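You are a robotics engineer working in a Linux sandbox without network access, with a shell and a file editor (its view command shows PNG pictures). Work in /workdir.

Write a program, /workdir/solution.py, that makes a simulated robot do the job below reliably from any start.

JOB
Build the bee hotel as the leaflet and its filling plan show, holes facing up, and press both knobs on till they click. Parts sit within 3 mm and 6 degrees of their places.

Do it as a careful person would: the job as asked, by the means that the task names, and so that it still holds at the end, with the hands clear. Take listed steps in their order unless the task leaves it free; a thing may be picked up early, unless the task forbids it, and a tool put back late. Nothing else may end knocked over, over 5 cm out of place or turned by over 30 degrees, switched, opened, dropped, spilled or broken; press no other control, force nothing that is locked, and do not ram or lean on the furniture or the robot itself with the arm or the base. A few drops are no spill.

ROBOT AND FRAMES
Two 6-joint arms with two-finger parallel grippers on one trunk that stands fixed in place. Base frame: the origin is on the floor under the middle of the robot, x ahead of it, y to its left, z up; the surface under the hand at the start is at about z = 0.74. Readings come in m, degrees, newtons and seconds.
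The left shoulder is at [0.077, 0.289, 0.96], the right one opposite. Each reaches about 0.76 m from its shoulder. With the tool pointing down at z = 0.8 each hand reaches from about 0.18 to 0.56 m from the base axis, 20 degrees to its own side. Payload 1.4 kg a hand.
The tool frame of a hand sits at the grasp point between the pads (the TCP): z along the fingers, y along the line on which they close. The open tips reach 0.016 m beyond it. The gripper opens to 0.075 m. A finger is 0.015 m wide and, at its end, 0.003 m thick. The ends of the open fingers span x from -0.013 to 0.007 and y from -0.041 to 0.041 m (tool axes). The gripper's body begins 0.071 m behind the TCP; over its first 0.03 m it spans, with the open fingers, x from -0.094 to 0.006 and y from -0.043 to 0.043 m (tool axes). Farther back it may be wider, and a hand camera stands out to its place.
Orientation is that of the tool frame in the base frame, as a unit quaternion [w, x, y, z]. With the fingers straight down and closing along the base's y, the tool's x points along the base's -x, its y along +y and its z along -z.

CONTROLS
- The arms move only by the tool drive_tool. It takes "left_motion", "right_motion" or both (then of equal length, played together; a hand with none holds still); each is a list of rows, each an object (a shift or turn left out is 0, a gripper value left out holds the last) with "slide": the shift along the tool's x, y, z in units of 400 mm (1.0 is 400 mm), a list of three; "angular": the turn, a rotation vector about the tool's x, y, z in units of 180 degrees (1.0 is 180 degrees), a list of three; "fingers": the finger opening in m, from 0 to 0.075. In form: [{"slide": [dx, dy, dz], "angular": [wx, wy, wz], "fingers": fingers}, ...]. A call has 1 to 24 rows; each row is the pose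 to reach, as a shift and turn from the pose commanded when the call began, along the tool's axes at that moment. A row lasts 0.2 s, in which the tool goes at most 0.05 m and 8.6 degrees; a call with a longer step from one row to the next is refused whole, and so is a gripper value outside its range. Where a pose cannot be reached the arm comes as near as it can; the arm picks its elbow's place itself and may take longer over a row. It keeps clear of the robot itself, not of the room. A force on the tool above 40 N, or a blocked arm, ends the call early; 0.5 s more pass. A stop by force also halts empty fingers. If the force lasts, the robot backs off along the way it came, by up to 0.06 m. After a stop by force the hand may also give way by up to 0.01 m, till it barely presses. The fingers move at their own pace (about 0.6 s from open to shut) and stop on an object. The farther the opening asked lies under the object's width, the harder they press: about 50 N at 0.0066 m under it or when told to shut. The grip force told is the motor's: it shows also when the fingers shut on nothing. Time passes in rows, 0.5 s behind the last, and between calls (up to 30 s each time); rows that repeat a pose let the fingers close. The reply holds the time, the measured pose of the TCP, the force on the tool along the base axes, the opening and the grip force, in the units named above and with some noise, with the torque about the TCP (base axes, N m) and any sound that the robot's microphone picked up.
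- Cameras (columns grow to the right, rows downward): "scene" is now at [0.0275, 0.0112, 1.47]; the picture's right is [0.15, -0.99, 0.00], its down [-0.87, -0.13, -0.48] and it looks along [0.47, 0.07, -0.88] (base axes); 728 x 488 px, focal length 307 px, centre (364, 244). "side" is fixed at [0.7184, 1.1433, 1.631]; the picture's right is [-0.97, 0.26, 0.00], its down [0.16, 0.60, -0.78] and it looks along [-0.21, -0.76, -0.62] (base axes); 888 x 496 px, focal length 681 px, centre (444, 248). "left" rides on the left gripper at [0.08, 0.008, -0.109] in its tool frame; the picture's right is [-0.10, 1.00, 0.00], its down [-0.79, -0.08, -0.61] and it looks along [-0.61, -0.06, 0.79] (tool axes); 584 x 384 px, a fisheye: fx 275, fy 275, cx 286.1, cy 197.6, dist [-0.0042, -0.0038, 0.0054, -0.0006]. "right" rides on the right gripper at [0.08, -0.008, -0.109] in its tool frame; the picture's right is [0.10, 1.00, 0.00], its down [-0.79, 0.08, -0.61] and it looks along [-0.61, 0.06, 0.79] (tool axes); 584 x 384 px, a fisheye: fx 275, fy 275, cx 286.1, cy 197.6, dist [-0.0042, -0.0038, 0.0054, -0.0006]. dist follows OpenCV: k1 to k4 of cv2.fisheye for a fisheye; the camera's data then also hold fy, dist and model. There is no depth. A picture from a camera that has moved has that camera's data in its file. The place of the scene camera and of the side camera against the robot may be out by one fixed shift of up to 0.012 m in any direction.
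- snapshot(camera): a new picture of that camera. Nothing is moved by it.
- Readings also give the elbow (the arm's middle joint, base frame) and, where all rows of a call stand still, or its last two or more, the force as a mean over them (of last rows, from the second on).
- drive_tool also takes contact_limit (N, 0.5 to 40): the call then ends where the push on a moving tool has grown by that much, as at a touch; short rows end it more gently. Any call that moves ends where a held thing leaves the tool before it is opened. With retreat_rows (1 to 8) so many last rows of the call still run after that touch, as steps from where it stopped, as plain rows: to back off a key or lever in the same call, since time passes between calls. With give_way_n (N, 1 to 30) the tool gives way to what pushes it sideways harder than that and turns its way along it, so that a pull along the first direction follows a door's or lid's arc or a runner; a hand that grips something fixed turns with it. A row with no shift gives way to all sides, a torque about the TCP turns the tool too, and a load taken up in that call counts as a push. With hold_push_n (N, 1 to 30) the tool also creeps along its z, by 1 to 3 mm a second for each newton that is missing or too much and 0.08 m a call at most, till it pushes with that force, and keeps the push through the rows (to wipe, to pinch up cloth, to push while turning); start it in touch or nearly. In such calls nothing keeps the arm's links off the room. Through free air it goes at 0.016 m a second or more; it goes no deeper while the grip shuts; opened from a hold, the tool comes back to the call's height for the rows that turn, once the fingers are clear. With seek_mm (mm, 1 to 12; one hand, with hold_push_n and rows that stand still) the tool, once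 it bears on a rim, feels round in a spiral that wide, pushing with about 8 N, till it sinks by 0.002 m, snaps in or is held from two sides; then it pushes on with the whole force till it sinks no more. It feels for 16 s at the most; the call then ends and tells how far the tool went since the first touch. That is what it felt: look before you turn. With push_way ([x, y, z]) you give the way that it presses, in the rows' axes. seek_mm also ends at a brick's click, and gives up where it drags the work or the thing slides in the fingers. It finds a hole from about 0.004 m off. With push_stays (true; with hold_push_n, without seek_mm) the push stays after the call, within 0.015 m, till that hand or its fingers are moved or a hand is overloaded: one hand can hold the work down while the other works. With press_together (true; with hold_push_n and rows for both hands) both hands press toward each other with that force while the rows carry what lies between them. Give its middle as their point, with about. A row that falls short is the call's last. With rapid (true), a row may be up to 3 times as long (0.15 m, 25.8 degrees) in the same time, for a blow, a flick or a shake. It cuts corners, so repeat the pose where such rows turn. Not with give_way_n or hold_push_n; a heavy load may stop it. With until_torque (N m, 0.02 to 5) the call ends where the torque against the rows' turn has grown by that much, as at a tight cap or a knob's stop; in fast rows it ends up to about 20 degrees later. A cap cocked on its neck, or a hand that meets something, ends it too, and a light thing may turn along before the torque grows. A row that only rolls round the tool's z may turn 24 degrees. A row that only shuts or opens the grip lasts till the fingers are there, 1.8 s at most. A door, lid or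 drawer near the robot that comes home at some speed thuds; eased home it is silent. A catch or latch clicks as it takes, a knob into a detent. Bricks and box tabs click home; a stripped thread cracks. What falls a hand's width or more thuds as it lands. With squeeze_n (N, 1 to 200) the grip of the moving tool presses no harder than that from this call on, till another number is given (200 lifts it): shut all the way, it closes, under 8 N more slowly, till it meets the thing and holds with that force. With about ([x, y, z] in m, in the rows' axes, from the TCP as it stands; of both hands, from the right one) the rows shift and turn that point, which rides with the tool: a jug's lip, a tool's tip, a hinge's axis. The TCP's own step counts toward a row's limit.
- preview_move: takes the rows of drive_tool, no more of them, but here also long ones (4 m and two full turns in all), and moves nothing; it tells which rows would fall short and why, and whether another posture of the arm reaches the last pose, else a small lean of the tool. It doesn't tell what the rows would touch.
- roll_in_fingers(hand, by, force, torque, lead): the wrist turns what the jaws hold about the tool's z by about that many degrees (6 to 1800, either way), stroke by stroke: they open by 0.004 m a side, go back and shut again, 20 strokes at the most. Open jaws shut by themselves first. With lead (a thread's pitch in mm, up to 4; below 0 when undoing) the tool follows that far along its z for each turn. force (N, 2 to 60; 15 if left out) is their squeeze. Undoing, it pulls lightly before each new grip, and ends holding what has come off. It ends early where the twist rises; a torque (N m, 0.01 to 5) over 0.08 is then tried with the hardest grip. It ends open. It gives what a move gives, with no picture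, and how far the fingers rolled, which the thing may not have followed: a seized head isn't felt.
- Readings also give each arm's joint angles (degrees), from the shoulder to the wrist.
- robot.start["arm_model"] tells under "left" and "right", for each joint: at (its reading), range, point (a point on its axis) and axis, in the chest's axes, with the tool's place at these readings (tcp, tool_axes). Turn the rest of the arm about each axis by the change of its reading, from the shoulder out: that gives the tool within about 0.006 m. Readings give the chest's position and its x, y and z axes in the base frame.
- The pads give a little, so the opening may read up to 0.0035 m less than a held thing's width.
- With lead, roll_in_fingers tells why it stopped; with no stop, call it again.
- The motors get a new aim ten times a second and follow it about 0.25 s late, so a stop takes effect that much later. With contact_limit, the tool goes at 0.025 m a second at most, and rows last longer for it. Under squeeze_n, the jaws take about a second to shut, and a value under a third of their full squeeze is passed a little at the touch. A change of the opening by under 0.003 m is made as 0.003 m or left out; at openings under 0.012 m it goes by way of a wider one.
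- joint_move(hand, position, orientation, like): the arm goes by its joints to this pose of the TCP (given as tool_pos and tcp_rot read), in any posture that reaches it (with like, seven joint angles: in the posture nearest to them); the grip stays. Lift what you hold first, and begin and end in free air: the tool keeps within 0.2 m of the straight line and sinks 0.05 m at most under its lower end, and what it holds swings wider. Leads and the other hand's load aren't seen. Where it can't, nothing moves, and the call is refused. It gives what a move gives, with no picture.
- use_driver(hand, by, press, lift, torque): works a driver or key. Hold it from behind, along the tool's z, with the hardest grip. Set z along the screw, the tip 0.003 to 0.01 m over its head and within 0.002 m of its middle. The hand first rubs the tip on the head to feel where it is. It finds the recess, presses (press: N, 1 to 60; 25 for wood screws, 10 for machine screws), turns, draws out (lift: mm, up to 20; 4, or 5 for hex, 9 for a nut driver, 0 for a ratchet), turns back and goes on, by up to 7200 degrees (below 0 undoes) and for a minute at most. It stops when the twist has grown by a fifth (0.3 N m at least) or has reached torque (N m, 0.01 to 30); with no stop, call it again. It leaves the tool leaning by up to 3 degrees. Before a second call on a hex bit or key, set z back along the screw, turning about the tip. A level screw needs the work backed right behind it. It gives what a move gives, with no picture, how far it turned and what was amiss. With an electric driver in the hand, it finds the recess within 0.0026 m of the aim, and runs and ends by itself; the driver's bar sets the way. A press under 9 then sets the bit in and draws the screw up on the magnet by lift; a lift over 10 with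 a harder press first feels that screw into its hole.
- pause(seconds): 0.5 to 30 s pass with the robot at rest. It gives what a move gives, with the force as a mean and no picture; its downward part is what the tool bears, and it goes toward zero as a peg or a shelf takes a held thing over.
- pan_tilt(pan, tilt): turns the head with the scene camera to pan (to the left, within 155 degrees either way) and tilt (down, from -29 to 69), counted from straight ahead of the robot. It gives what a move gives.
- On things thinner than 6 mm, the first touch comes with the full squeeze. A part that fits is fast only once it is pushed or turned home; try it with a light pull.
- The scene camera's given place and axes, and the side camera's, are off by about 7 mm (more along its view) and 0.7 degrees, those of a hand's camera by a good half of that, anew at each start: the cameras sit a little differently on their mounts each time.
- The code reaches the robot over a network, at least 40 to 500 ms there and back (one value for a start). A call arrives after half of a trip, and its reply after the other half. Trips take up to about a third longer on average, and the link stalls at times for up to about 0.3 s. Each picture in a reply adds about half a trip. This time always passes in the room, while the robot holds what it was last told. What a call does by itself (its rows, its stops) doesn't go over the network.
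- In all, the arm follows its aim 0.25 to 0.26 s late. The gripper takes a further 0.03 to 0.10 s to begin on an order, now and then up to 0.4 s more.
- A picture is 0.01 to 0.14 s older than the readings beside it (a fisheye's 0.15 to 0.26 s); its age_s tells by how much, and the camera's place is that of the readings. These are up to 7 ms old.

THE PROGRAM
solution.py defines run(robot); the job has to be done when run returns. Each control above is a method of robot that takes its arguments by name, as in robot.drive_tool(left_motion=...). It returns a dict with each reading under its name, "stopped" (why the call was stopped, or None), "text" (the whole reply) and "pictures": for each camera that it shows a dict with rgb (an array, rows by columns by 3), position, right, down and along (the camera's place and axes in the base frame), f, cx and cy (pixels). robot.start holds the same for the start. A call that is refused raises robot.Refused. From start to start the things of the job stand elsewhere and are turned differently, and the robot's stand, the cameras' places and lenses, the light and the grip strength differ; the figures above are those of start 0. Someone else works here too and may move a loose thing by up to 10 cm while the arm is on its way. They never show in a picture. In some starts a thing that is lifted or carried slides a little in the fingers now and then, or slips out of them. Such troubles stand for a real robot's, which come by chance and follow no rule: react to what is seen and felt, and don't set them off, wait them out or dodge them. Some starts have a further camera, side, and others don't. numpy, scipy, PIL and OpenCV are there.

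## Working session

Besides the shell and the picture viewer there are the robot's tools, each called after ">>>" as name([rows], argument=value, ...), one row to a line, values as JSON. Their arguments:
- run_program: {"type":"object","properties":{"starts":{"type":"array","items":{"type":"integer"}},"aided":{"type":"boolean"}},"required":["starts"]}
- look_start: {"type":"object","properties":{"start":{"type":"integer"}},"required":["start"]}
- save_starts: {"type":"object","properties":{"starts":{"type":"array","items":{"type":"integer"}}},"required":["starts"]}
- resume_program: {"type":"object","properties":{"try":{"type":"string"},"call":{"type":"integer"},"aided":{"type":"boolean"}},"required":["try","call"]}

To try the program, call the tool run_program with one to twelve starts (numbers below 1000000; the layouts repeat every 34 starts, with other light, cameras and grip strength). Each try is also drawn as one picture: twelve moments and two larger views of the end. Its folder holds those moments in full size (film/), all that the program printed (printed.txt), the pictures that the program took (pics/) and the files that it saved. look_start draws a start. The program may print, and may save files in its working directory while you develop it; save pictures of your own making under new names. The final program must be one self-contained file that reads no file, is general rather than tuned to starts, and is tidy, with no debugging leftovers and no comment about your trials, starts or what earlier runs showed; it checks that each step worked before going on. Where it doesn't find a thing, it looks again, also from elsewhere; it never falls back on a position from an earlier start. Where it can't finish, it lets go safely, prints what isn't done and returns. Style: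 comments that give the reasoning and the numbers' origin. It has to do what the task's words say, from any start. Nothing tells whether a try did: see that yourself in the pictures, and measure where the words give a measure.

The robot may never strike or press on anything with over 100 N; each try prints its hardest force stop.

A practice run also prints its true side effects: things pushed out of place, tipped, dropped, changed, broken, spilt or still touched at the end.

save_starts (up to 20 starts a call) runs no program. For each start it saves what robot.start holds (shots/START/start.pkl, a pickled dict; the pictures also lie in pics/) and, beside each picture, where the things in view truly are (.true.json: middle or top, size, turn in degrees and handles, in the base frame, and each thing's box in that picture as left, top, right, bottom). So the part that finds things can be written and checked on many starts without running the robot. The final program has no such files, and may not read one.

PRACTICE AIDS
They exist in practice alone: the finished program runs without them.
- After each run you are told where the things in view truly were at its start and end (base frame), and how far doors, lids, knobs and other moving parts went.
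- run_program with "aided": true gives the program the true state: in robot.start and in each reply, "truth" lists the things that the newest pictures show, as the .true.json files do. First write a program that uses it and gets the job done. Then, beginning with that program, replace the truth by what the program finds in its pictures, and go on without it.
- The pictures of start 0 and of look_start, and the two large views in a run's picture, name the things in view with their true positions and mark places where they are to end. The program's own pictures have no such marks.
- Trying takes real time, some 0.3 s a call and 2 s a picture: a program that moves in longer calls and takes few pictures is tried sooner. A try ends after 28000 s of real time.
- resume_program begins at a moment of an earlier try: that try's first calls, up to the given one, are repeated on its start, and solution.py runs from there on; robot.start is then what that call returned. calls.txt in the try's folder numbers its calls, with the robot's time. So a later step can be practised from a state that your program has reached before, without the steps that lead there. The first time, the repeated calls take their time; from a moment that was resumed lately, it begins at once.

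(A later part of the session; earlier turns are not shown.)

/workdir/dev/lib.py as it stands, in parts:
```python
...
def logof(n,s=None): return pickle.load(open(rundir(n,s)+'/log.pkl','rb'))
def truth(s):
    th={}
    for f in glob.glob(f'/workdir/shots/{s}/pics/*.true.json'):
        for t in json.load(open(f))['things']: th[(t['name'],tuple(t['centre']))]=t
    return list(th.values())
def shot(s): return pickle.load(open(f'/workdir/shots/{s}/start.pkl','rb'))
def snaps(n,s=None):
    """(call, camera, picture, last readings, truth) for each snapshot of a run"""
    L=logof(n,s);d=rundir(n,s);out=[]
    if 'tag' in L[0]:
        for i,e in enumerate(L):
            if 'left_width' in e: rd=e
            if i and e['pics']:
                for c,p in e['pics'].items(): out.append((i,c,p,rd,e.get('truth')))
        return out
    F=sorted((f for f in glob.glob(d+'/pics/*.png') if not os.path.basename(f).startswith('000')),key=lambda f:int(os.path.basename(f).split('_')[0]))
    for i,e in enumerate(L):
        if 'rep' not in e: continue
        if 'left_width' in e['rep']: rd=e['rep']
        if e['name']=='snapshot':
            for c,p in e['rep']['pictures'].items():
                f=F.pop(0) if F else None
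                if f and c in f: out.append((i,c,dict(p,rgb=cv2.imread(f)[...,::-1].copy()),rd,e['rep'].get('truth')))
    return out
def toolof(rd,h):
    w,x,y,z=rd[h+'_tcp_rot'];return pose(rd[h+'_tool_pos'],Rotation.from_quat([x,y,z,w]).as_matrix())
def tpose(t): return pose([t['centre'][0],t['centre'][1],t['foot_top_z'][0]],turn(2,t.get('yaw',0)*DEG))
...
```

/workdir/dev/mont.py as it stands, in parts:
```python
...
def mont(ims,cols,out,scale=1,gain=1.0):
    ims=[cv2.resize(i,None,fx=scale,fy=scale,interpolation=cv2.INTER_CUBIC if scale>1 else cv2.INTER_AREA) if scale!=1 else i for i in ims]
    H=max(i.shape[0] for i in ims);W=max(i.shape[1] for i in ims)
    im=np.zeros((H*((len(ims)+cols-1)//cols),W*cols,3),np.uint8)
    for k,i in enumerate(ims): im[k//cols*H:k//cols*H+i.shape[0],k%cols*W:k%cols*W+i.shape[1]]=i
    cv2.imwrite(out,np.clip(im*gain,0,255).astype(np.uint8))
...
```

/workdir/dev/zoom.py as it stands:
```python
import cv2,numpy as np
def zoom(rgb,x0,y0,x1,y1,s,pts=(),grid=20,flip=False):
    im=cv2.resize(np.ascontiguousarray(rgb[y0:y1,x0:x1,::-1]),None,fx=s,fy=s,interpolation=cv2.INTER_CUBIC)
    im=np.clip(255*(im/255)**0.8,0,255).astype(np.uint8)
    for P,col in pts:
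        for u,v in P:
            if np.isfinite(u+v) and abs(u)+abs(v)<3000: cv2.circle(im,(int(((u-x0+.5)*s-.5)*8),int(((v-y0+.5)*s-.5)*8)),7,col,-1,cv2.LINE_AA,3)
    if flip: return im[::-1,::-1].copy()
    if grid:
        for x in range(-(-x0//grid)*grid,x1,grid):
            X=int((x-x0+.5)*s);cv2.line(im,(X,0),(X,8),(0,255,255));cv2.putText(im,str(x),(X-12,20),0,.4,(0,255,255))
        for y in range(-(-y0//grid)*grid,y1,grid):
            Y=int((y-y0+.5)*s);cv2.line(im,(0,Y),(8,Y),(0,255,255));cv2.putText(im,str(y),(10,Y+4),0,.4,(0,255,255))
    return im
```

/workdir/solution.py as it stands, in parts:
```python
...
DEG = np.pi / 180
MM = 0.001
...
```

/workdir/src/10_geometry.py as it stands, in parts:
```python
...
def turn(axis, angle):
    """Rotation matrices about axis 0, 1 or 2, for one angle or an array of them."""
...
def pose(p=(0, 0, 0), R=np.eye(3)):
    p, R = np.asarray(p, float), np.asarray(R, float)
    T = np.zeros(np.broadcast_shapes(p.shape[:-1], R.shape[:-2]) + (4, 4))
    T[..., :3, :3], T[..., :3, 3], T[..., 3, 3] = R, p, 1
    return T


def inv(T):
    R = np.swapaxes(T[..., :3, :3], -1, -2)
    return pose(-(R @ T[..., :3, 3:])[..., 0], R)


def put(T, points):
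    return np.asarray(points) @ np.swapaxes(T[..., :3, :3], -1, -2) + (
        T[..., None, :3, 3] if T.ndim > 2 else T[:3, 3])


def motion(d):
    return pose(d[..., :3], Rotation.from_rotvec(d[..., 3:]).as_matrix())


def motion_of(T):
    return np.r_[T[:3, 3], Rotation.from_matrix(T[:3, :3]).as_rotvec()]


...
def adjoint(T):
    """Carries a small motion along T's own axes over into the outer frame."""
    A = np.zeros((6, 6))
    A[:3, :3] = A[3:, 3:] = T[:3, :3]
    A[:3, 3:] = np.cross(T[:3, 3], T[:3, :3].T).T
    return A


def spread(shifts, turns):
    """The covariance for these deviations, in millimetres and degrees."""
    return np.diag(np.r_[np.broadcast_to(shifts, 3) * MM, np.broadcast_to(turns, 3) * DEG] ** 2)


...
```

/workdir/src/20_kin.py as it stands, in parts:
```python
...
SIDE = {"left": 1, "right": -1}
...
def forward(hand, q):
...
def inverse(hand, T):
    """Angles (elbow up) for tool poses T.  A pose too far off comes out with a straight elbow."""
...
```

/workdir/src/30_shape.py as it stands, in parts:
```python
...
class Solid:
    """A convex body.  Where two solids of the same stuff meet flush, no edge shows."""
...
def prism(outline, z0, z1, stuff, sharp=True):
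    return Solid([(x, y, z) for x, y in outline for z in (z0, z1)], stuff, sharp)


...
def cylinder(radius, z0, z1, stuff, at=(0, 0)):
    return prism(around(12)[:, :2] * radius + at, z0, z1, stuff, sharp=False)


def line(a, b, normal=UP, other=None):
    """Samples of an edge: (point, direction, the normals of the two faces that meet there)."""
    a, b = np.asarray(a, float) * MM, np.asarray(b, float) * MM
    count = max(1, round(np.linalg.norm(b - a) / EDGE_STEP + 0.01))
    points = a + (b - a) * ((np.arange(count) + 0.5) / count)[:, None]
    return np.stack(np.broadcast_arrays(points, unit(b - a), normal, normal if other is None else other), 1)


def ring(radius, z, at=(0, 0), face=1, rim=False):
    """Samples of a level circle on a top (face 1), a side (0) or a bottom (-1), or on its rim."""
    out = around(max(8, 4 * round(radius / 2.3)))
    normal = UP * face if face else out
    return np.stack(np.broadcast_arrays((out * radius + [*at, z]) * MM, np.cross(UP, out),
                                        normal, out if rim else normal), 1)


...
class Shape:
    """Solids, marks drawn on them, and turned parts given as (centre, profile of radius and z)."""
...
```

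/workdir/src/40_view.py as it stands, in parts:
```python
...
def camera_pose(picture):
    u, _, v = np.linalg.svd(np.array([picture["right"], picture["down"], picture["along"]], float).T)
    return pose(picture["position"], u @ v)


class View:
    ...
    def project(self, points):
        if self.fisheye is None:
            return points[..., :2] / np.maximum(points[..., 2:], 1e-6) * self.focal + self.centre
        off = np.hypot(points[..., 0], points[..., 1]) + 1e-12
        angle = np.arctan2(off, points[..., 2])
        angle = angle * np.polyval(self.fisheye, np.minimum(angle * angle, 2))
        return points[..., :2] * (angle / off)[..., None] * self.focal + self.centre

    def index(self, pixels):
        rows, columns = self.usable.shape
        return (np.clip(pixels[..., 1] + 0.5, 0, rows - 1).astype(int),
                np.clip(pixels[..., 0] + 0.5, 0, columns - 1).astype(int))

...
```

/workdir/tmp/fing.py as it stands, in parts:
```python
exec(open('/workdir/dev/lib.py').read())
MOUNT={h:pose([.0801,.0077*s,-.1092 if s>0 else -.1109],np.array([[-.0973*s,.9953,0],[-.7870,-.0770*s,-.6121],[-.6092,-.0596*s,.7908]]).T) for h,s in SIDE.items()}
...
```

View /workdir/tmp/a.png

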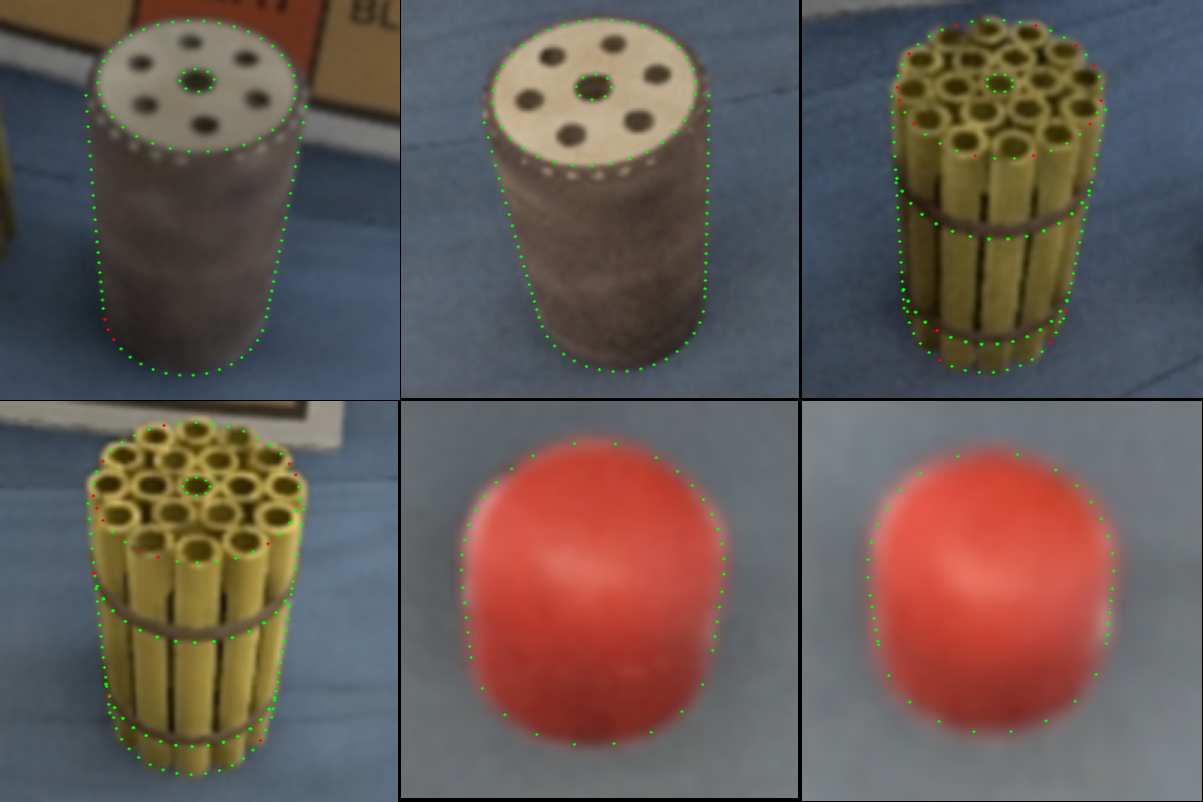

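View /workdir/tmp/b.png

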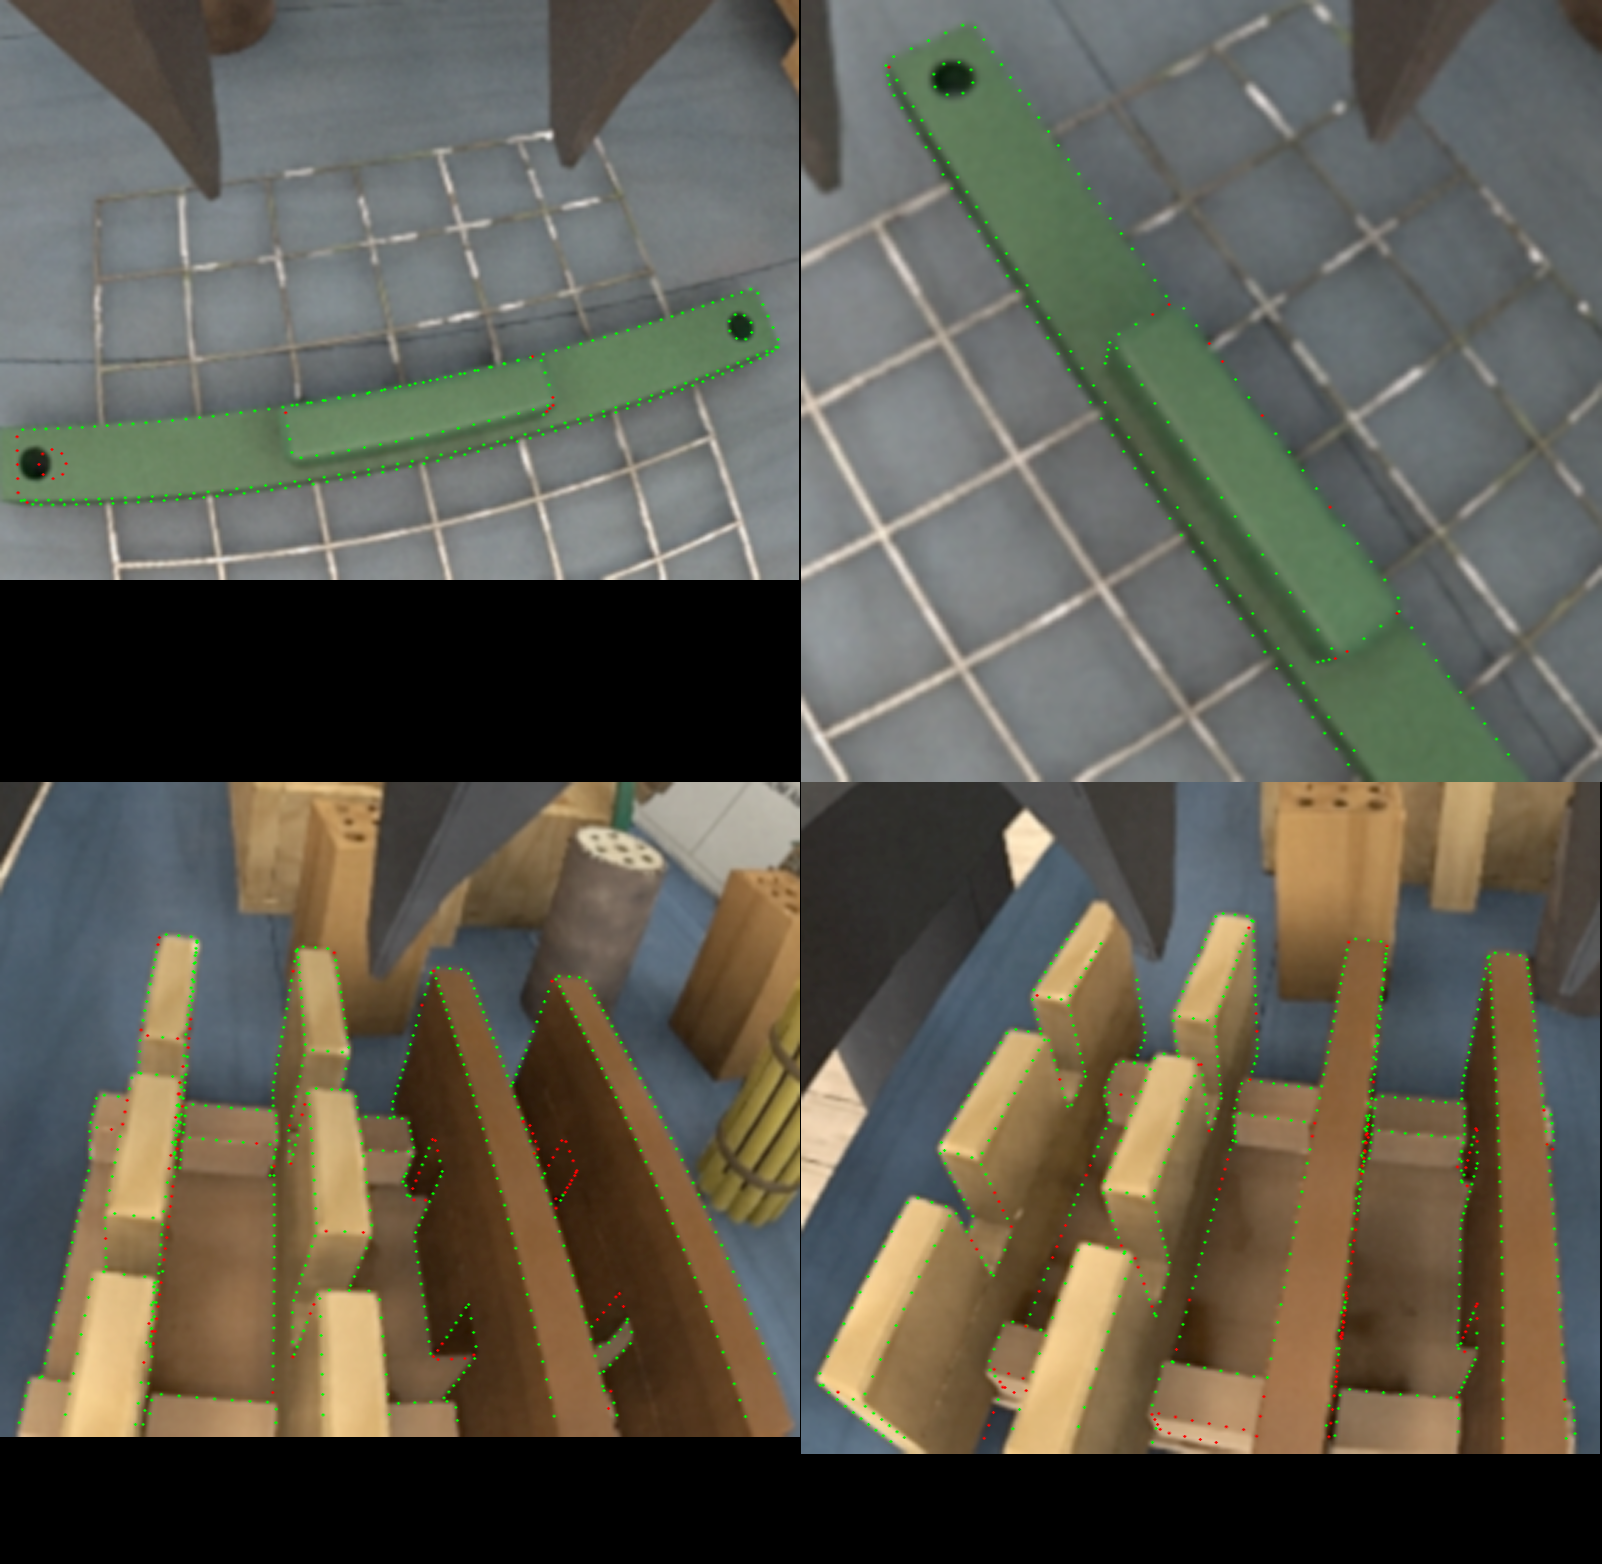

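```bash
cd /workdir; cat > tmp/card.py <<'E'
exec(open('/workdir/dev/lib.py').read())
from scipy.optimize import least_squares
O={9:([(302,31),(515,42),(484,186),(307,173)],[(537,37),(639,22),(609,156),(523,176)]),
   3:([(342,69),(518,65),(496,184),(349,190)],[(539,58),(633,63),(582,181),(505,171)]),
   5:([(226,42),(389,56),(378,173),(243,157)],[(421,52),(511,58),(479,171),(408,164)]),
   2:([(336,95),(486,99),(465,199),(340,198)],[(493,100),(572,101),(538,198),(473,197)])}
for s,C in O.items():
    p=snaps(9,s)[0][2];v=View(p);Tc=inv(camera_pose(p))
    for c in C:
        f=lambda x:(v.project(put(Tc@pose([x[0],x[1],.74],turn(2,x[2])),[[x[4],x[3],x[5]],[x[4],-x[3],x[5]],[0,-x[3],0],[0,x[3],0]]))-c).ravel()
        r=least_squares(f,[.68,0,0,.15,.15,.27]);print(s,r.x.round(3),np.abs(r.fun).max().round(1))
    print('cam',p['position'],p['f'])
ims=[]
for s in range(34):
    st=shot(s);p=st['pictures'].get('side') or st['pictures']['scene'];ims.append(p['rgb'][...,::-1])
ims=[cv2.resize(shot(s)['pictures']['scene']['rgb'][:260,200:680,::-1],None,fx=.66,fy=.66,interpolation=cv2.INTER_AREA) for s in range(34)]
mont(ims,6,'tmp/a.png')
E
python3 tmp/card.py
```

```text
9 [ 0.59  -0.074 -0.087  0.214  0.161  0.256] 0.4
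9 [ 0.631 -0.5    0.244  0.116  0.153  0.252] 1.0
cam [ 0.0277 -0.0001  1.4694] 376.3
3 [ 0.605 -0.172  0.046  0.216  0.167  0.256] 0.5
3 [ 0.646 -0.535 -0.133  0.113  0.157  0.253] 1.1
cam [ 0.0278 -0.0001  1.4695] 313.3
5 [ 0.676  0.158 -0.145  0.2    0.135  0.257] 0.3
5 [ 0.666 -0.228 -0.108  0.104  0.117  0.259] 1.1
cam [ 0.0278 -0.      1.4695] 326.4
2 [ 0.587 -0.127 -0.024  0.207  0.156  0.252] 0.9
2 [ 0.591 -0.47  -0.017  0.109  0.151  0.242] 0.6
cam [ 0.0279 -0.0001  1.4695] 273.8
```

View /workdir/tmp/a.png

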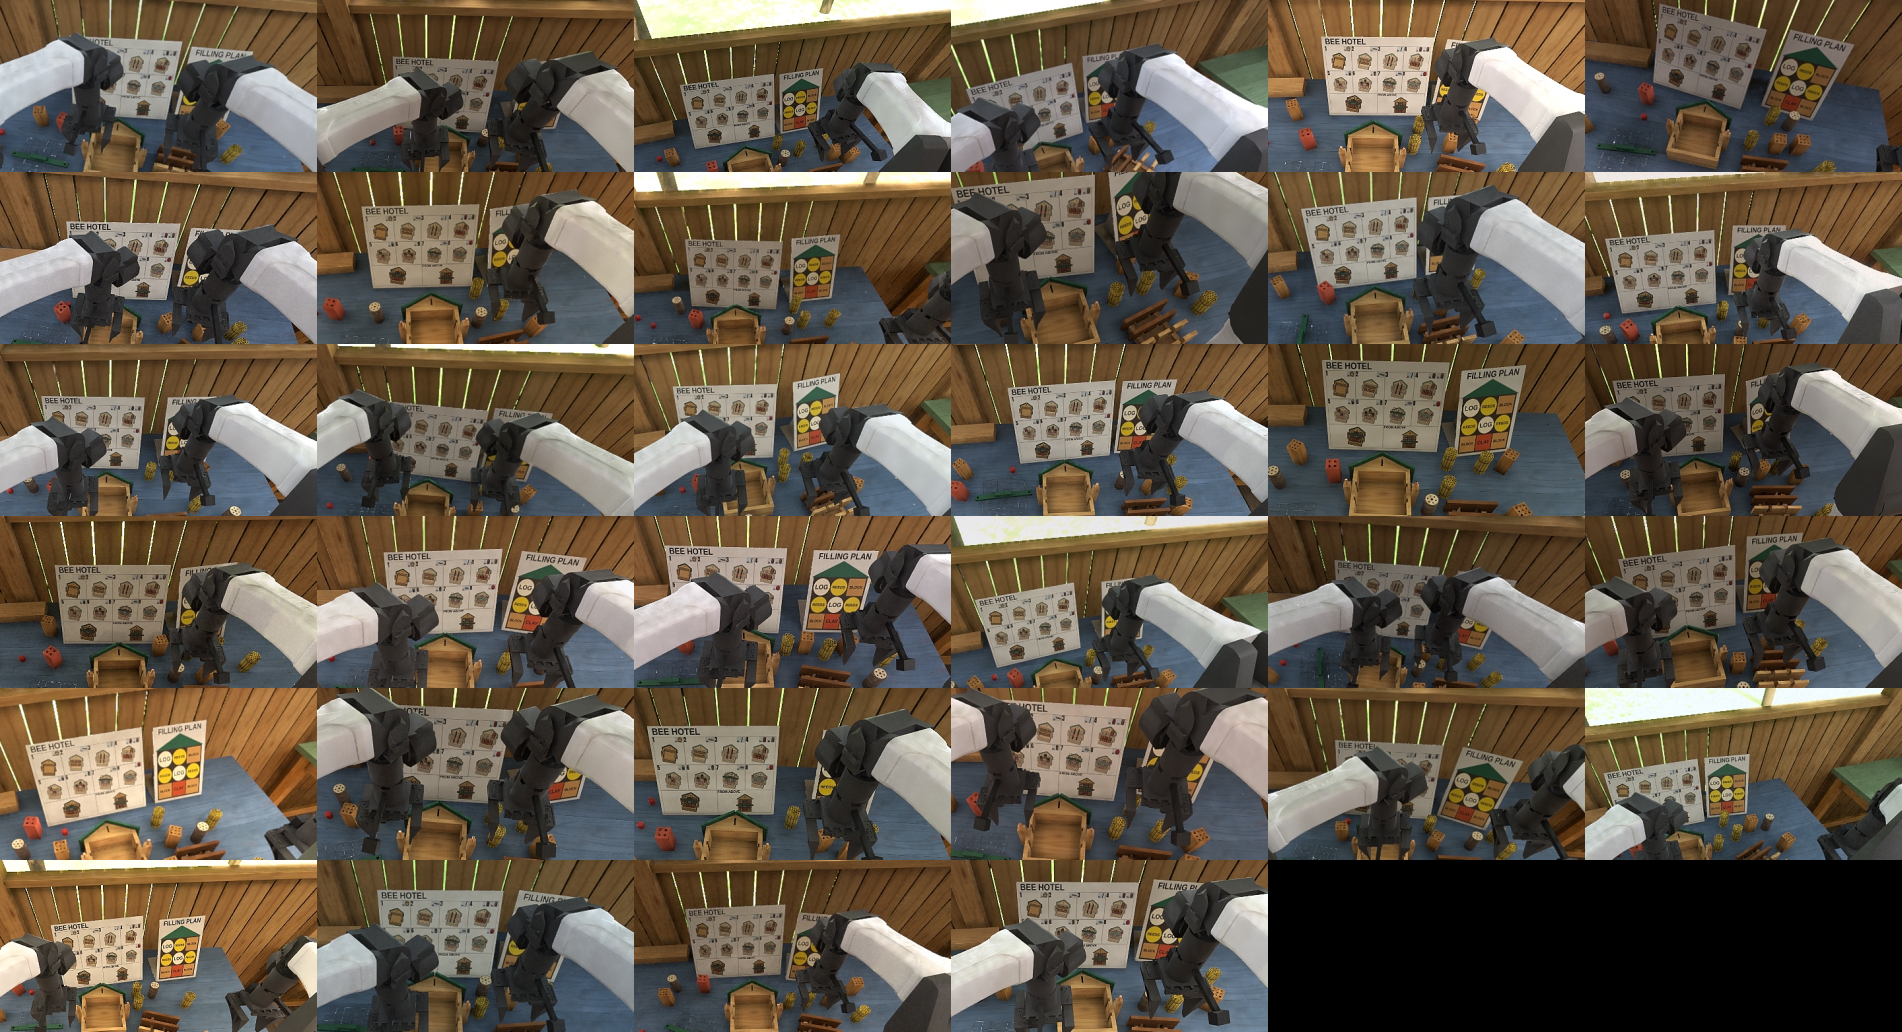

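```bash
cd /workdir; cat > src/50_things.py <<'E'
# ---------------------------------------------------------------------------------------------
# The kit, measured from pictures of it.  Each thing's origin is in the middle of its underside.
# The house's x points to its roof; a board's or the guard's x runs along it.
# ---------------------------------------------------------------------------------------------

TABLE = 0.74
FLOOR, RIM, POST_TOP, PEG_TOP = 8 * MM, 68 * MM, 104.5 * MM, 128.7 * MM      # above the table
CELL_PITCH, PEG_OUT = 58 * MM, 106 * MM


def house_shape():
    solids = [box(-95, 95, -95, 95, 0, 8, "wood"), box(-95, -81, -95, 95, 0, 68, "wood"),
              box(81, 95, -95, 95, 0, 68, "wood"), prism([(95, -95), (150.5, 0), (95, 95)], 0, 64.5, "gable")]
    dome = np.linspace(0.1, 1.5, 8)
    peg = [(4, z) for z in np.linspace(105, 126, 6)] + list(zip(2 + 2 * np.cos(dome), 126.7 + 2 * np.sin(dome)))
    for s in (1, -1):
        # A side wall is its outer skin and the three lands between the grooves.
        solids += [box(-95, 95, s * 86.7, s * 95, 0, 68, "wood"), box(-11, 11, s * 95, s * 117, 0, 104.5, "wood")]
        solids += [box(a, b, s * 81, s * 95, 0, 68, "wood") for a, b in ((-95, -35.8), (-22.2, 22.2), (35.8, 95))]
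        solids += [prism([(151, -s), (83.4, s * 108.5), (90.2, s * 112.7), (157.8, s * 3.2)], 0, 75.7, "roof"),
                   cylinder(4, 104.5, 128.7, "peg", (0, s * 106))]
    slot = [(107, -2.8, 64.5), (136.7, -2.8, 64.5), (136.7, 2.8, 64.5), (107, 2.8, 64.5)]
    return Shape(solids, [line(slot[i - 1], slot[i]) for i in range(4)], [((0, s * 106), peg) for s in (1, -1)])


def board_shape(half, back, notched, stuff):
    """A divider: its unbroken back lies at the height back, its notches open at the height notched."""
    return Shape([box(-half, half, -6, 6, back, 30, stuff)]
                 + [box(a, b, -6, 6, 30, notched, stuff) for a, b in ((-half, -36.2), (-21.8, 21.8), (36.2, half))])


RACK_SLOTS = np.array([-64.5, -21.5, 21.5, 64.5])                           # long, long, short, short


def rack_shape():
    ends = np.r_[-85, (RACK_SLOTS[:, None] + [-7.4, 7.4]).ravel(), 85]
    return Shape([box(-55, 55, -85, 85, 0, 6, "rack")]
                 + [box(s * 42, s * 56, a, b, 6, 23, "rack") for s in (1, -1) for a, b in ends.reshape(-1, 2)])


def square_filling(holes):
    return Shape([box(-22.2, 22.2, -22.2, 22.2, 0, 85, "filling")], [ring(r, 85, at) for r, at in holes])


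def round_filling(radius, marks):
    return Shape([cylinder(21, 0, 85, "filling")], marks, [((0, 0), [(radius, z) for z in np.linspace(0, 85, 20)])])


def knob_shape():
    dome = np.linspace(0, np.pi / 2, 24)
    profile = [(12.1, z) for z in np.linspace(0, 11, 5)] + list(zip(1.6 + 10.6 * np.cos(dome), 13 + 10 * np.sin(dome)))
    return Shape([cylinder(10, 0, 18, "knob")], [ring(12, 0, face=-1, rim=True)], [((0, 0), profile)])


def guard_shape():
    return Shape([box(-118, 118, -11, 11, 1.5, 12.7, "guard"), box(-34, 34, -7.1, 7.1, 12.7, 28, "guard")],
                 [ring(4.5, 12.7, (s * 106, 0)) for s in (1, -1) for _ in range(3)])


def card_shape(half):
    """A sheet 297 mm high that leans back by 30 degrees on its stand."""
    face, corners = (-0.87, 0, 0.5), [(0, -half, 0), (0, half, 0), (148, half, 257), (148, -half, 257)]
    return Shape([Solid(corners + [(150, -half, 0), (150, half, 0)], "card", sharp=False)],
                 [line(corners[i - 1], corners[i], face)[::3] for i in range(4)])


SHAPES = {
    "house": house_shape(), "rack": rack_shape(), "guard": guard_shape(), "knob": knob_shape(),
    "long": board_shape(86, 0, 60, "pale"), "short": board_shape(80, 60, 0, "dark"),
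    "block": square_filling([(3.5 if i * j else 2.5, (13.1 * i, 13.1 * j)) for i in (-1, 0, 1) for j in (-1, 0, 1)]),
    "clay": square_filling([(4.5, (9.7 * i, 9.7 * j)) for i in (-1, 1) for j in (-1, 1)]),
    "log": round_filling(22.2, [ring(22.2, 0, face=-1, rim=True), ring(19.7, 85), ring(3.5, 85)]),
    "reeds": round_filling(21.6, [ring(20.8, 0, face=-1, rim=True), ring(20.4, 85, rim=True), ring(2.7, 85)]
                           + [ring(21.7, z, face=0) for z in (17.5, 21, 61.8, 65.3)]),
    "leaflet": card_shape(210), "plan": card_shape(110),
}

# The hands' cameras on their mounts, as the task gives them; the true mounts are measured.
MOUNT = {hand: camera_pose({"position": [0.08, 0.008 * s, -0.11], "right": [-0.097 * s, 0.995, 0],
                            "down": [-0.787, -0.077 * s, -0.612], "along": [-0.609, -0.06 * s, 0.791]})
         for hand, s in SIDE.items()}


def gripper_shape(opening):
    """The gripper in the tool's frame, marked with the outlines its camera sees of the fingers."""
    solids, marks = [box(-100, 8, -48, 48, -130, -57, "hand", sharp=False)], []
    for s in (1, -1):
        def finger(*points):                    # given as x, the distance out from the pad, and z
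            return [(x, s * (opening / 2 / MM + out), z) for x, out, z in points]
        solids += [Solid(finger((7, 0, 16), (7, 2.3, 16), (-3, 0, 16), (-3, 2.3, 16), (7, 0, -14), (7, 7.6, -14),
                                (-29, 0, -14), (-29, 7.6, -14)), "hand", sharp=False),
                   Solid(finger((7, 0, -14), (7, 7.6, -14), (-29, 0, -14), (-29, 7.6, -14), (7, 4, -62), (7, 28, -62),
                                (-72, 4, -62), (-72, 22, -62)), "hand", sharp=False)]
        for outline in (finger((7, 2.35, 15), (7, 5.1, 0), (7, 7.6, -14), (7.1, 14.2, -30), (7.1, 20.5, -45)),
                        finger((-4.9, 0, 12), (-18.9, 0.2, -2.5), (-46, 2.1, -32.5)),
                        finger((5.2, 0.6, 16), (5.2, 1, 16), (5.2, 1.3, 16), (5.2, 1.6, 16))):
            marks += [line(a, b, (1, 0, -1)) for a, b in zip(outline, outline[1:])]
    return Shape(solids), Shape([box(0, 1, 0, 1, -999, -998, "hand", sharp=False)], marks)


E
cat >> src/20_kin.py <<'E'

def joint_motions(hand, q):
    """The small motion of the hand, in the base frame, for a turn of each joint (as columns)."""
    steps = forward(hand, q + 1e-6 * np.eye(6)) @ inv(forward(hand, q))
    return np.vstack([steps[:, :3, 3].T, steps[:, 2, 1], steps[:, 0, 2], steps[:, 1, 0]]) / 1e-6


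def levers(hand, q, point):
    """How a point that rides with the hand shifts for a turn of each joint (as columns)."""
    motions = joint_motions(hand, q)
    return motions[:3] + np.cross(motions[3:].T, point).T


E
python3 - <<'E'
s=open('/workdir/src/20_kin.py').read().replace('\n\n\n\ndef joint_motions','\n\n\ndef joint_motions');open('/workdir/src/20_kin.py','w').write(s)
E
cat > tmp/meas.py <<'E'
exec(open('/workdir/dev/lib.py').read())
KIND={'drilled block':'block','clay block':'clay','log':'log','reed bundle':'reeds','bird guard':'guard','long divider':'long','short divider':'short'}
def kindof(n): return [k for a,k in (('drill','block'),('clay','clay'),('log','log'),('reed','reeds'),('guard','guard'),('long','long'),('short','short'),('knob','knob')) if a in n][0]
out={}
for n,s in [(6,16)]+[(9,s) for s in(2,3,5,9,22,23,25)]:
    S=snaps(n,s);L=logof(n,s);mounts={};rows=[]
    for i,c,p,rd,t in S:
        if c not in SIDE: continue
        view=View(p);g,m=gripper_shape(rd[c+'_width'])
        if c not in mounts:
            A=adjoint(np.eye(4));f=Fit(view,m,inv(MOUNT[c]),spread((4,4,8),.4));mounts[c]=f.pose;print(s,c,round(f.match,2),(motion_of(inv(MOUNT[c])@inv(f.pose))*1e3)[:3].round(1),end=' | ')
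        th=t or truth(s);Tc=toolof(rd,c)@inv(mounts[c]);Ts=[(kindof(x['name']),tpose(x)) for x in th];fits=[]
        for k,Tw in sorted(Ts,key=lambda x:np.linalg.norm(x[1][:3,3]-Tc[:3,3])):
            T=inv(Tc)@Tw;c0=put(T,[0,0,.04])
            if np.linalg.norm(c0)>.36 or abs(c0[1])>.6*c0[2] or abs(c0[0])>1.2*c0[2] or k in('long','short'): continue
            scr=[(g,mounts[c],2*MM)];A=adjoint(pose(c0));f=Fit(view,SHAPES[k],T,A@spread(12,2)@A.T,scr)
            if f.match>.75 and f.samples>(20 if k=='knob' else 70): fits.append((k,Tw,f.pose,f.weight,f.pull))
        rows.append((i,c,inverse(c,toolof(rd,c)),fits))
    qs={h:[(i,inverse(h,toolof(e.get('rep',e),h))) for i,e in enumerate(L) if h+'_width' in e.get('rep',e)] for h in SIDE}
    out[s]=(mounts,rows,qs);print(sum(len(r[3]) for r in rows))
pickle.dump(out,open('tmp/meas.pkl','wb'))
E
time python3 tmp/meas.py
```

```text
16 left 0.96 [4.  1.3 0.8] | 16 right 0.93 [-1.1  1.3  1.2] | 26
2 left 0.96 [-5.9 -2.   3.6] | 2 right 0.97 [ 2.2  0.2 -9.5] | 20
3 left 0.87 [ 4.  -1.2 -5.3] | 3 right 0.96 [ 3.4 -4.  -1.6] | 18
5 left 0.96 [ -2.3  -0.5 -11.6] | 5 right 0.87 [1.5 0.6 0.1] | 25
9 left 0.9 [-1.8 -0.2  2.9] | 9 right 0.88 [ 3.4 -0.5  0.3] | 13
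22 left 0.99 [ 1.3  2.9 -7. ] | 22 right 0.93 [-0.2 -2.4  2.1] | 23
23 left 1.0 [-3.3  0.3  9.5] | 23 right 0.91 [-2.3  1.6  1. ] | 17
25 left 0.96 [-4.2  0.4 -0.1] | 25 right 0.93 [-1.1  1.7 -1.5] | 31
real	0m56.560s
user	0m54.432s
sys	0m2.235s
```

```bash
cd /workdir; cat > tmp/batch.py <<'E'
exec(open('/workdir/dev/lib.py').read())
from scipy.optimize import least_squares
D=pickle.load(open('tmp/meas.pkl','rb'));keys=[(s,h) for s in D for h in SIDE];M=[]
for s,(mounts,rows,qs) in D.items():
    for i,c,q,fits in rows:
        Q=np.array([x for j,x in qs[c] if j<i]);play=np.zeros(6)
        for d in np.diff(Q,axis=0): play=np.clip(play+d/(.2*DEG),-1,1)
        lev=-levers(c,q,put(forward(c,q),[0,0,-.10]))[2]
        for k,Tw,T,W,b in fits:
            A=adjoint(pose(put(T,[0,0,.04])));W=A.T@W@A;W=np.linalg.solve(np.eye(6)+W@spread((1,1,2),1),W);w,V=np.linalg.eigh((W+W.T)/2)
            M.append((keys.index((s,c)),c,q,play,lev,inv(mounts[c]),Tw,T,(V*np.sqrt(np.maximum(w,0))).T,k))
KS=['block','clay','log','reeds','knob','guard']
def res(x,use,raw=False):
    g=x[:18]*use;sc=x[18:24];X=x[24:].reshape(-1,12);R=[]
    for a,c,q,play,lev,Mo,Tw,T,L,k in M:
        qt=q+X[a,:6]+g[:6]*lev+g[6:12]*play+g[12:18]
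        Tp=inv(forward(c,qt)@motion(X[a,6:])@Mo)@Tw;c0=put(T,[0,0,.04])
        e=np.r_[c0*(1+sc[KS.index(k)])-put(Tp,[0,0,.04]),Rotation.from_matrix(T[:3,:3]@Tp[:3,:3].T).as_rotvec()]
        R.append(e if raw else L@e)
    if raw: return np.array(R)
    R=np.concatenate(R);R=R/np.sqrt(1+(R/3)**2)**.8
    return np.r_[R,x[:18]/.1,sc/.05,(X/np.r_[[1.5*DEG]*6,[.5*MM]*3,[.35*DEG]*3]).ravel()]
from scipy.sparse import lil_matrix
n=24+12*len(keys);S=lil_matrix((6*len(M)+n,n));S[:6*len(M),:24]=1
for j,m in enumerate(M): S[6*j:6*j+6,24+12*m[0]:36+12*m[0]]=1
for j in range(n): S[6*len(M)+j,j]=1
for name,use in (('offsets',np.r_[[0]*18]),('+flex+play+mean',np.ones(18))):
    r=least_squares(res,np.zeros(n),args=(use,),jac_sparsity=S,x_scale=.01,max_nfev=14);e=res(r.x,use,True)
    print(name,'cost',r.cost.round(),'med mm',np.median(abs(e[:,:3]),0)*1.48e3,'flex deg/m',r.x[:6]/DEG,'play',r.x[6:12]/DEG,'mean',r.x[12:18]/DEG,'scale',dict(zip(KS,r.x[18:24].round(3).tolist())))
    X=r.x[24:].reshape(-1,12);print('sd',X[:,:6].std(0)/DEG,'mean',X[:,:6].mean(0)/DEG,'mount',X[:,6:9].mean(0)/MM,X[:,9:].mean(0)/DEG)
print((X[:,:6]/DEG).round(1))
E
time python3 tmp/batch.py
```

```text
offsets cost 449.0 med mm [1.6673 1.4715 1.8645] flex deg/m [-0.  0.  0.  0.  0.  0.] play [0. 0. 0. 0. 0. 0.] mean [0. 0. 0. 0. 0. 0.] scale {'block': -0.014, 'clay': -0.011, 'log': 0.0, 'reeds': -0.008, 'knob': -0.001, 'guard': 0.001}
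sd [0.5437 0.5328 0.63   1.2264 1.2344 1.6355] mean [ 0.0646  0.392  -0.209   0.1807  0.1503 -0.141 ] mount [-0.0583  0.0987 -0.0268] [ 0.039  -0.0025 -0.0295]
+flex+play+mean cost 399.0 med mm [1.4527 1.2479 1.7021] flex deg/m [ 0.      0.4703 -0.0932  4.9556  2.3216  0.159 ] play [-0.1399 -0.0546  0.0309  0.0728 -0.0769  0.0091] mean [ 0.048   0.1188  0.0457 -0.0126  0.1235 -0.1037] scale {'block': -0.016, 'clay': -0.013, 'log': 0.0, 'reeds': -0.01, 'knob': -0.003, 'guard': -0.001}
sd [0.5443 0.561  0.6701 1.2473 1.2436 1.7075] mean [ 0.0001  0.0005  0.0004 -0.0001  0.0006 -0.0004] mount [-0.0976  0.0515  0.0314] [ 0.0191  0.0351 -0.0193]
[[ 0.5 -0.1  0.1 -0.4 -2.1 -2.2]
 [-0.1 -0.7  0.6 -0.6  0.4  2. ]
 [-0.9  0.   0.4  0.3  2.4 -1.6]
 [ 0.3 -0.6  0.9 -1.3  0.   4. ]
 [-0.   0.  -0.4 -0.1 -0.5 -0.8]
 [ 0.9  0.6 -0.7  0.9 -1.8 -2.1]
 [-0.2  0.   0.1 -0.1  0.6 -0.7]
 [ 0.2  0.3 -0.2  0.9 -1.2 -1.4]
 [ 0.1  0.4 -0.8  2.7  1.4 -0.2]
 [ 0.2 -0.1  0.3 -0.8 -1.3 -1.1]
 [-1.4 -0.7  0.5 -2.2  1.8  1.8]
 [-0.1 -0.8  0.9 -1.3  0.3 -0. ]
 [ 0.3  0.7 -0.7  0.9 -0.7 -1.4]
 [-0.3 -0.5  0.5 -0.6  1.   1.6]
 [ 0.7  1.3 -1.6  2.2 -0.6  1.4]
 [-0.2  0.   0.  -0.7  0.4  0.9]]
real	0m31.195s
user	0m31.263s
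sys	0m0.087s
```

```bash
cd /workdir; cat > tmp/lag.py <<'E'
exec(open('/workdir/dev/lib.py').read())
R=[]
for s in(2,3,5,9,22,23,25):
    for e in logof(9,s):
        if 'aim' in e: 
            c=e['hand'];q=e['q'];lev=-levers(c,q,put(forward(c,q),[0,0,-.10]))[2];R.append((s*2+(c=='left'),(e['aim']-q)/DEG,e['dir'],e['d']/DEG,lev))
a,lag,dr,d,lev=[np.array(x) for x in zip(*R)]
for j in range(6):
    m=abs(d[:,j])>3
    X=np.c_[dr[:,j],dr[:,j]*abs(lev[:,j]),lev[:,j],np.ones(len(a)),dr[:,j]*np.log(abs(d[:,j])/10+1e-9)]
    c=np.linalg.lstsq(X[m],lag[m,j],rcond=None)[0];r=lag[:,j]-X@c
    print(j+1,m.sum(),c.round(2),'sd %.2f'%r[m].std(),'lev',lev[m,j].mean().round(2),lev[m,j].std().round(2))
    print('    fric',np.array([np.median((lag[:,j]*dr[:,j])[m&(a==k)]) for k in np.unique(a)]).round(2))
    print('    bias',np.array([np.mean(r[m&(a==k)]) for k in np.unique(a)]).round(2))
E
python3 tmp/lag.py
```

```text
1 168 [-1.3500e+00  2.4506e+10  5.0012e+09 -5.7000e-01  7.1000e-01] sd 7.16 lev 0.0 0.0
    fric [0.25 0.36 0.26 0.39 0.27 0.26 0.36 0.33 0.25 0.58 0.33 0.28 0.27 0.25]
    bias [  0.4    1.7    1.48   0.27   0.71   0.62 -10.42   1.18  -0.02   1.1    0.9    0.79   0.02  -0.03]
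2 271 [ 0.38  2.38 -5.4   1.44  0.62] sd 3.49 lev 0.33 0.12
    fric [0.96 0.86 1.02 0.8  0.78 0.93 0.73 0.75 0.71 1.17 0.74 0.82 0.66 0.64]
    bias [ 0.39  0.28  0.35  0.38  0.25  0.4   0.15  0.37  0.08 -3.    0.1   0.5  -0.12  0.26]
3 261 [ -2.02   9.25 -41.01  11.35   0.33] sd 6.09 lev 0.25 0.02
    fric [0.61 0.51 0.59 0.36 0.65 0.36 0.55 0.56 0.46 0.32 0.44 0.49 0.61 0.41]
    bias [-1.67 -1.25 -1.28 -0.44 -1.09 -1.24  6.2  -1.54 -1.49  8.41 -1.19 -0.59 -1.57 -1.58]
4 231 [  0.51 -15.     8.42  -0.93   0.48] sd 3.24 lev -0.0 0.02
    fric [ 0.41  0.52  0.6   0.55  0.76  0.47  0.51  0.64  0.45 -6.88  0.49  0.62  0.53  0.43]
    bias [ 0.95  0.9   0.78  0.6   0.75  1.1  -2.07  1.06  1.1  -8.61  0.8   0.73  0.94  0.99]
5 98 [  0.59  13.06 -17.31   0.23   0.55] sd 1.01 lev 0.01 0.01
    fric [0.47 0.59 0.56 0.67 0.52 0.61 1.7  0.6  0.69 2.48 0.47 0.6  0.57 0.48]
    bias [-0.21 -0.34 -0.15 -0.25 -0.18 -0.34  0.96 -0.21 -0.06  2.25 -0.13 -0.38 -0.08 -0.26]
6 142 [    0.01 -1075.45  2695.69     0.37     0.99] sd 3.88 lev -0.0 0.0
    fric [0.3  0.27 0.35 0.43 0.45 0.57 0.28 0.36 0.51 0.34 0.36 0.22 0.44 0.44]
    bias [-0.5  -0.46 -0.63 -0.14 -0.51 -0.41  4.07 -0.3  -0.19  1.22 -0.21 -0.2  -0.37 -0.35]
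```

```bash
cd /workdir; python3 - <<'E'
exec(open('/workdir/dev/lib.py').read())
for s in(9,22):
    n=0;L=logof(9,s)
    for i,e in enumerate(L):
        if 'aim' in e and abs(e['aim']-e['q']).max()>3*DEG:
            n+=1
            if n<3: print(s,i,e['hand'],(e['aim']/DEG).round(),(e['q']/DEG).round(),e['rep'][e['hand']+'_joint angles'],forward(e['hand'],e['aim'])[:3,3]);print('   ',[x['rep']['text'][:330] for x in L[i-1:i+1]] if n==1 else '')
print(logof(9,26)[-1].get('refused'),logof(9,26)[0]['rep']['left_joint angles'],logof(9,26)[0]['rep']['left_tool_pos'])
for s in range(34):
    st=shot(s);print(s,[(inverse(h,toolof(st,h))/DEG).round().astype(int).tolist() for h in SIDE],[round(st[h+'_tool_pos'][2],2) for h in SIDE]) if s%3==2 else 0
E
grep -v "^ *$" runs/009_start9/printed.txt | head -5 | cut -c1-300
```

```text
9 59 right [ 26. -22.  56. -41.  -1.  -0.] [ 25. -35.  44. -25.  -0.  -0.] [25.0, -35.2, 0.0, 134.3, 64.8, 90.3, 0.3] [ 0.1888 -0.2396  0.8715]
    ['time: 159.4\nleft_tool_pos: [0.0177, 0.5272, 1.0608]\nleft_tcp_rot: [-0.086, 0.761, -0.634, -0.107]\nleft_wrist_force: [-0.1, 0.7, -0.7]\nleft_torque: [0.09, 0.01, 0.0]\nleft_width: 0.075\nleft_grip_force: 0.1\nleft_joint angles: [-100.3, -10.8, 0.0, 95.0, 80.0, 90.3, 0.0]\nleft_elbow: [0.0651, 0.271, 1.2191]\nright_tool_pos: [0.1907, -0', 'time: 160.4\nleft_tool_pos: [0.0177, 0.5272, 1.0608]\nleft_tcp_rot: [-0.086, 0.761, -0.634, -0.107]\nleft_wrist_force: [0.3, 0.2, -0.6]\nleft_torque: [0.04, -0.01, 0.0]\nleft_width: 0.075\nleft_grip_force: 0.0\nleft_joint angles: [-100.3, -10.8, 0.0, 95.0, 80.0, 90.3, 0.0]\nleft_elbow: [0.0651, 0.271, 1.2191]\nright_tool_pos: [0.1906, -0']
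9 61 right [ 26. -35.  44. -25.  -0.  -0.] [ 25. -42.  30. -12.   0.   0.] [24.8, -41.7, 0.0, 119.7, 78.3, 90.0, -0.1] [ 0.1879 -0.24    0.9533]
    
22 12 left [ 49. -27.  60. -58.   0.   0.] [ 50. -25.  51. -48.   1.   0.] [-49.5, -25.0, 0.0, 141.0, 42.2, 90.8, 0.1] [0.1899 0.4534 0.8773]
    ['time: 34.3\nleft_tool_pos: [0.1895, 0.4511, 0.9523]\nleft_tcp_rot: [0.123, -0.414, 0.9, 0.061]\nleft_wrist_force: [2.2, 1.9, 3.0]\nleft_torque: [-0.09, 0.06, -0.04]\nleft_width: 0.0749\nleft_grip_force: 0.0\nleft_joint angles: [-49.0, -21.3, 0.0, 127.4, 58.1, 90.6, 0.3]\nleft_elbow: [0.0099, 0.2431, 1.2059]\nright_tool_pos: [0.0177, -0.5', 'time: 36.1\nleft_tool_pos: [0.1901, 0.4559, 0.9061]\nleft_tcp_rot: [0.168, -0.413, 0.891, 0.084]\nleft_wrist_force: [3.9, 2.1, 2.1]\nleft_torque: [-0.06, 0.11, 0.03]\nleft_width: 0.0749\nleft_grip_force: 0.1\nleft_joint angles: [-49.5, -25.0, 0.0, 141.0, 42.2, 90.8, 0.1]\nleft_elbow: [0.001, 0.231, 1.1991]\nleft hand out of reach, approa']
22 14 left [ 49. -20.  37. -31.   1.   0.] [ 49. -16.  29. -24.   0.   0.] [-49.3, -15.6, 0.0, 118.6, 66.3, 90.2, 0.4] [0.1872 0.4503 0.9481]
    
it found no way there; nothing moved [-26.5, 5.8, 0.0, 91.1, 83.3, 91.2, -26.3] [0.2797, 0.4351, 1.013]
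2 [[9, 8, 7, -13, 0, -9], [-16, 0, 7, -7, -1, 17]] [0.98, 1.01]
5 [[42, 4, 11, -15, 1, -42], [-24, 7, 8, -13, -1, 24]] [0.98, 0.98]
8 [[28, 6, 8, -14, 1, -28], [-39, 4, 10, -14, -1, 39]] [0.98, 0.98]
11 [[21, 6, 8, -14, 0, -21], [8, 12, 1, -13, 1, -8]] [0.98, 0.98]
14 [[-50, 29, -23, -7, -1, 50], [2, -5, 19, -14, 1, -2]] [0.98, 0.98]
17 [[-46, 21, -11, -11, 0, 46], [4, 11, 3, -14, 1, -4]] [0.98, 0.98]
20 [[-46, 20, -9, -11, 1, 45], [1, 13, 0, -13, 1, -1]] [0.98, 0.98]
23 [[-46, 21, -11, -11, 1, 46], [6, 1, 7, -8, 1, -6]] [0.98, 1.01]
26 [[26, 6, 1, -7, 1, -26], [25, 7, -5, -3, 1, -25]] [1.01, 1.03]
29 [[-50, 29, -22, -7, -1, 50], [-54, 2, 13, -15, 0, 53]] [0.98, 0.98]
32 [[19, 7, 8, -14, 1, -19], [12, 7, 6, -15, 0, -12]] [0.98, 0.98]
```

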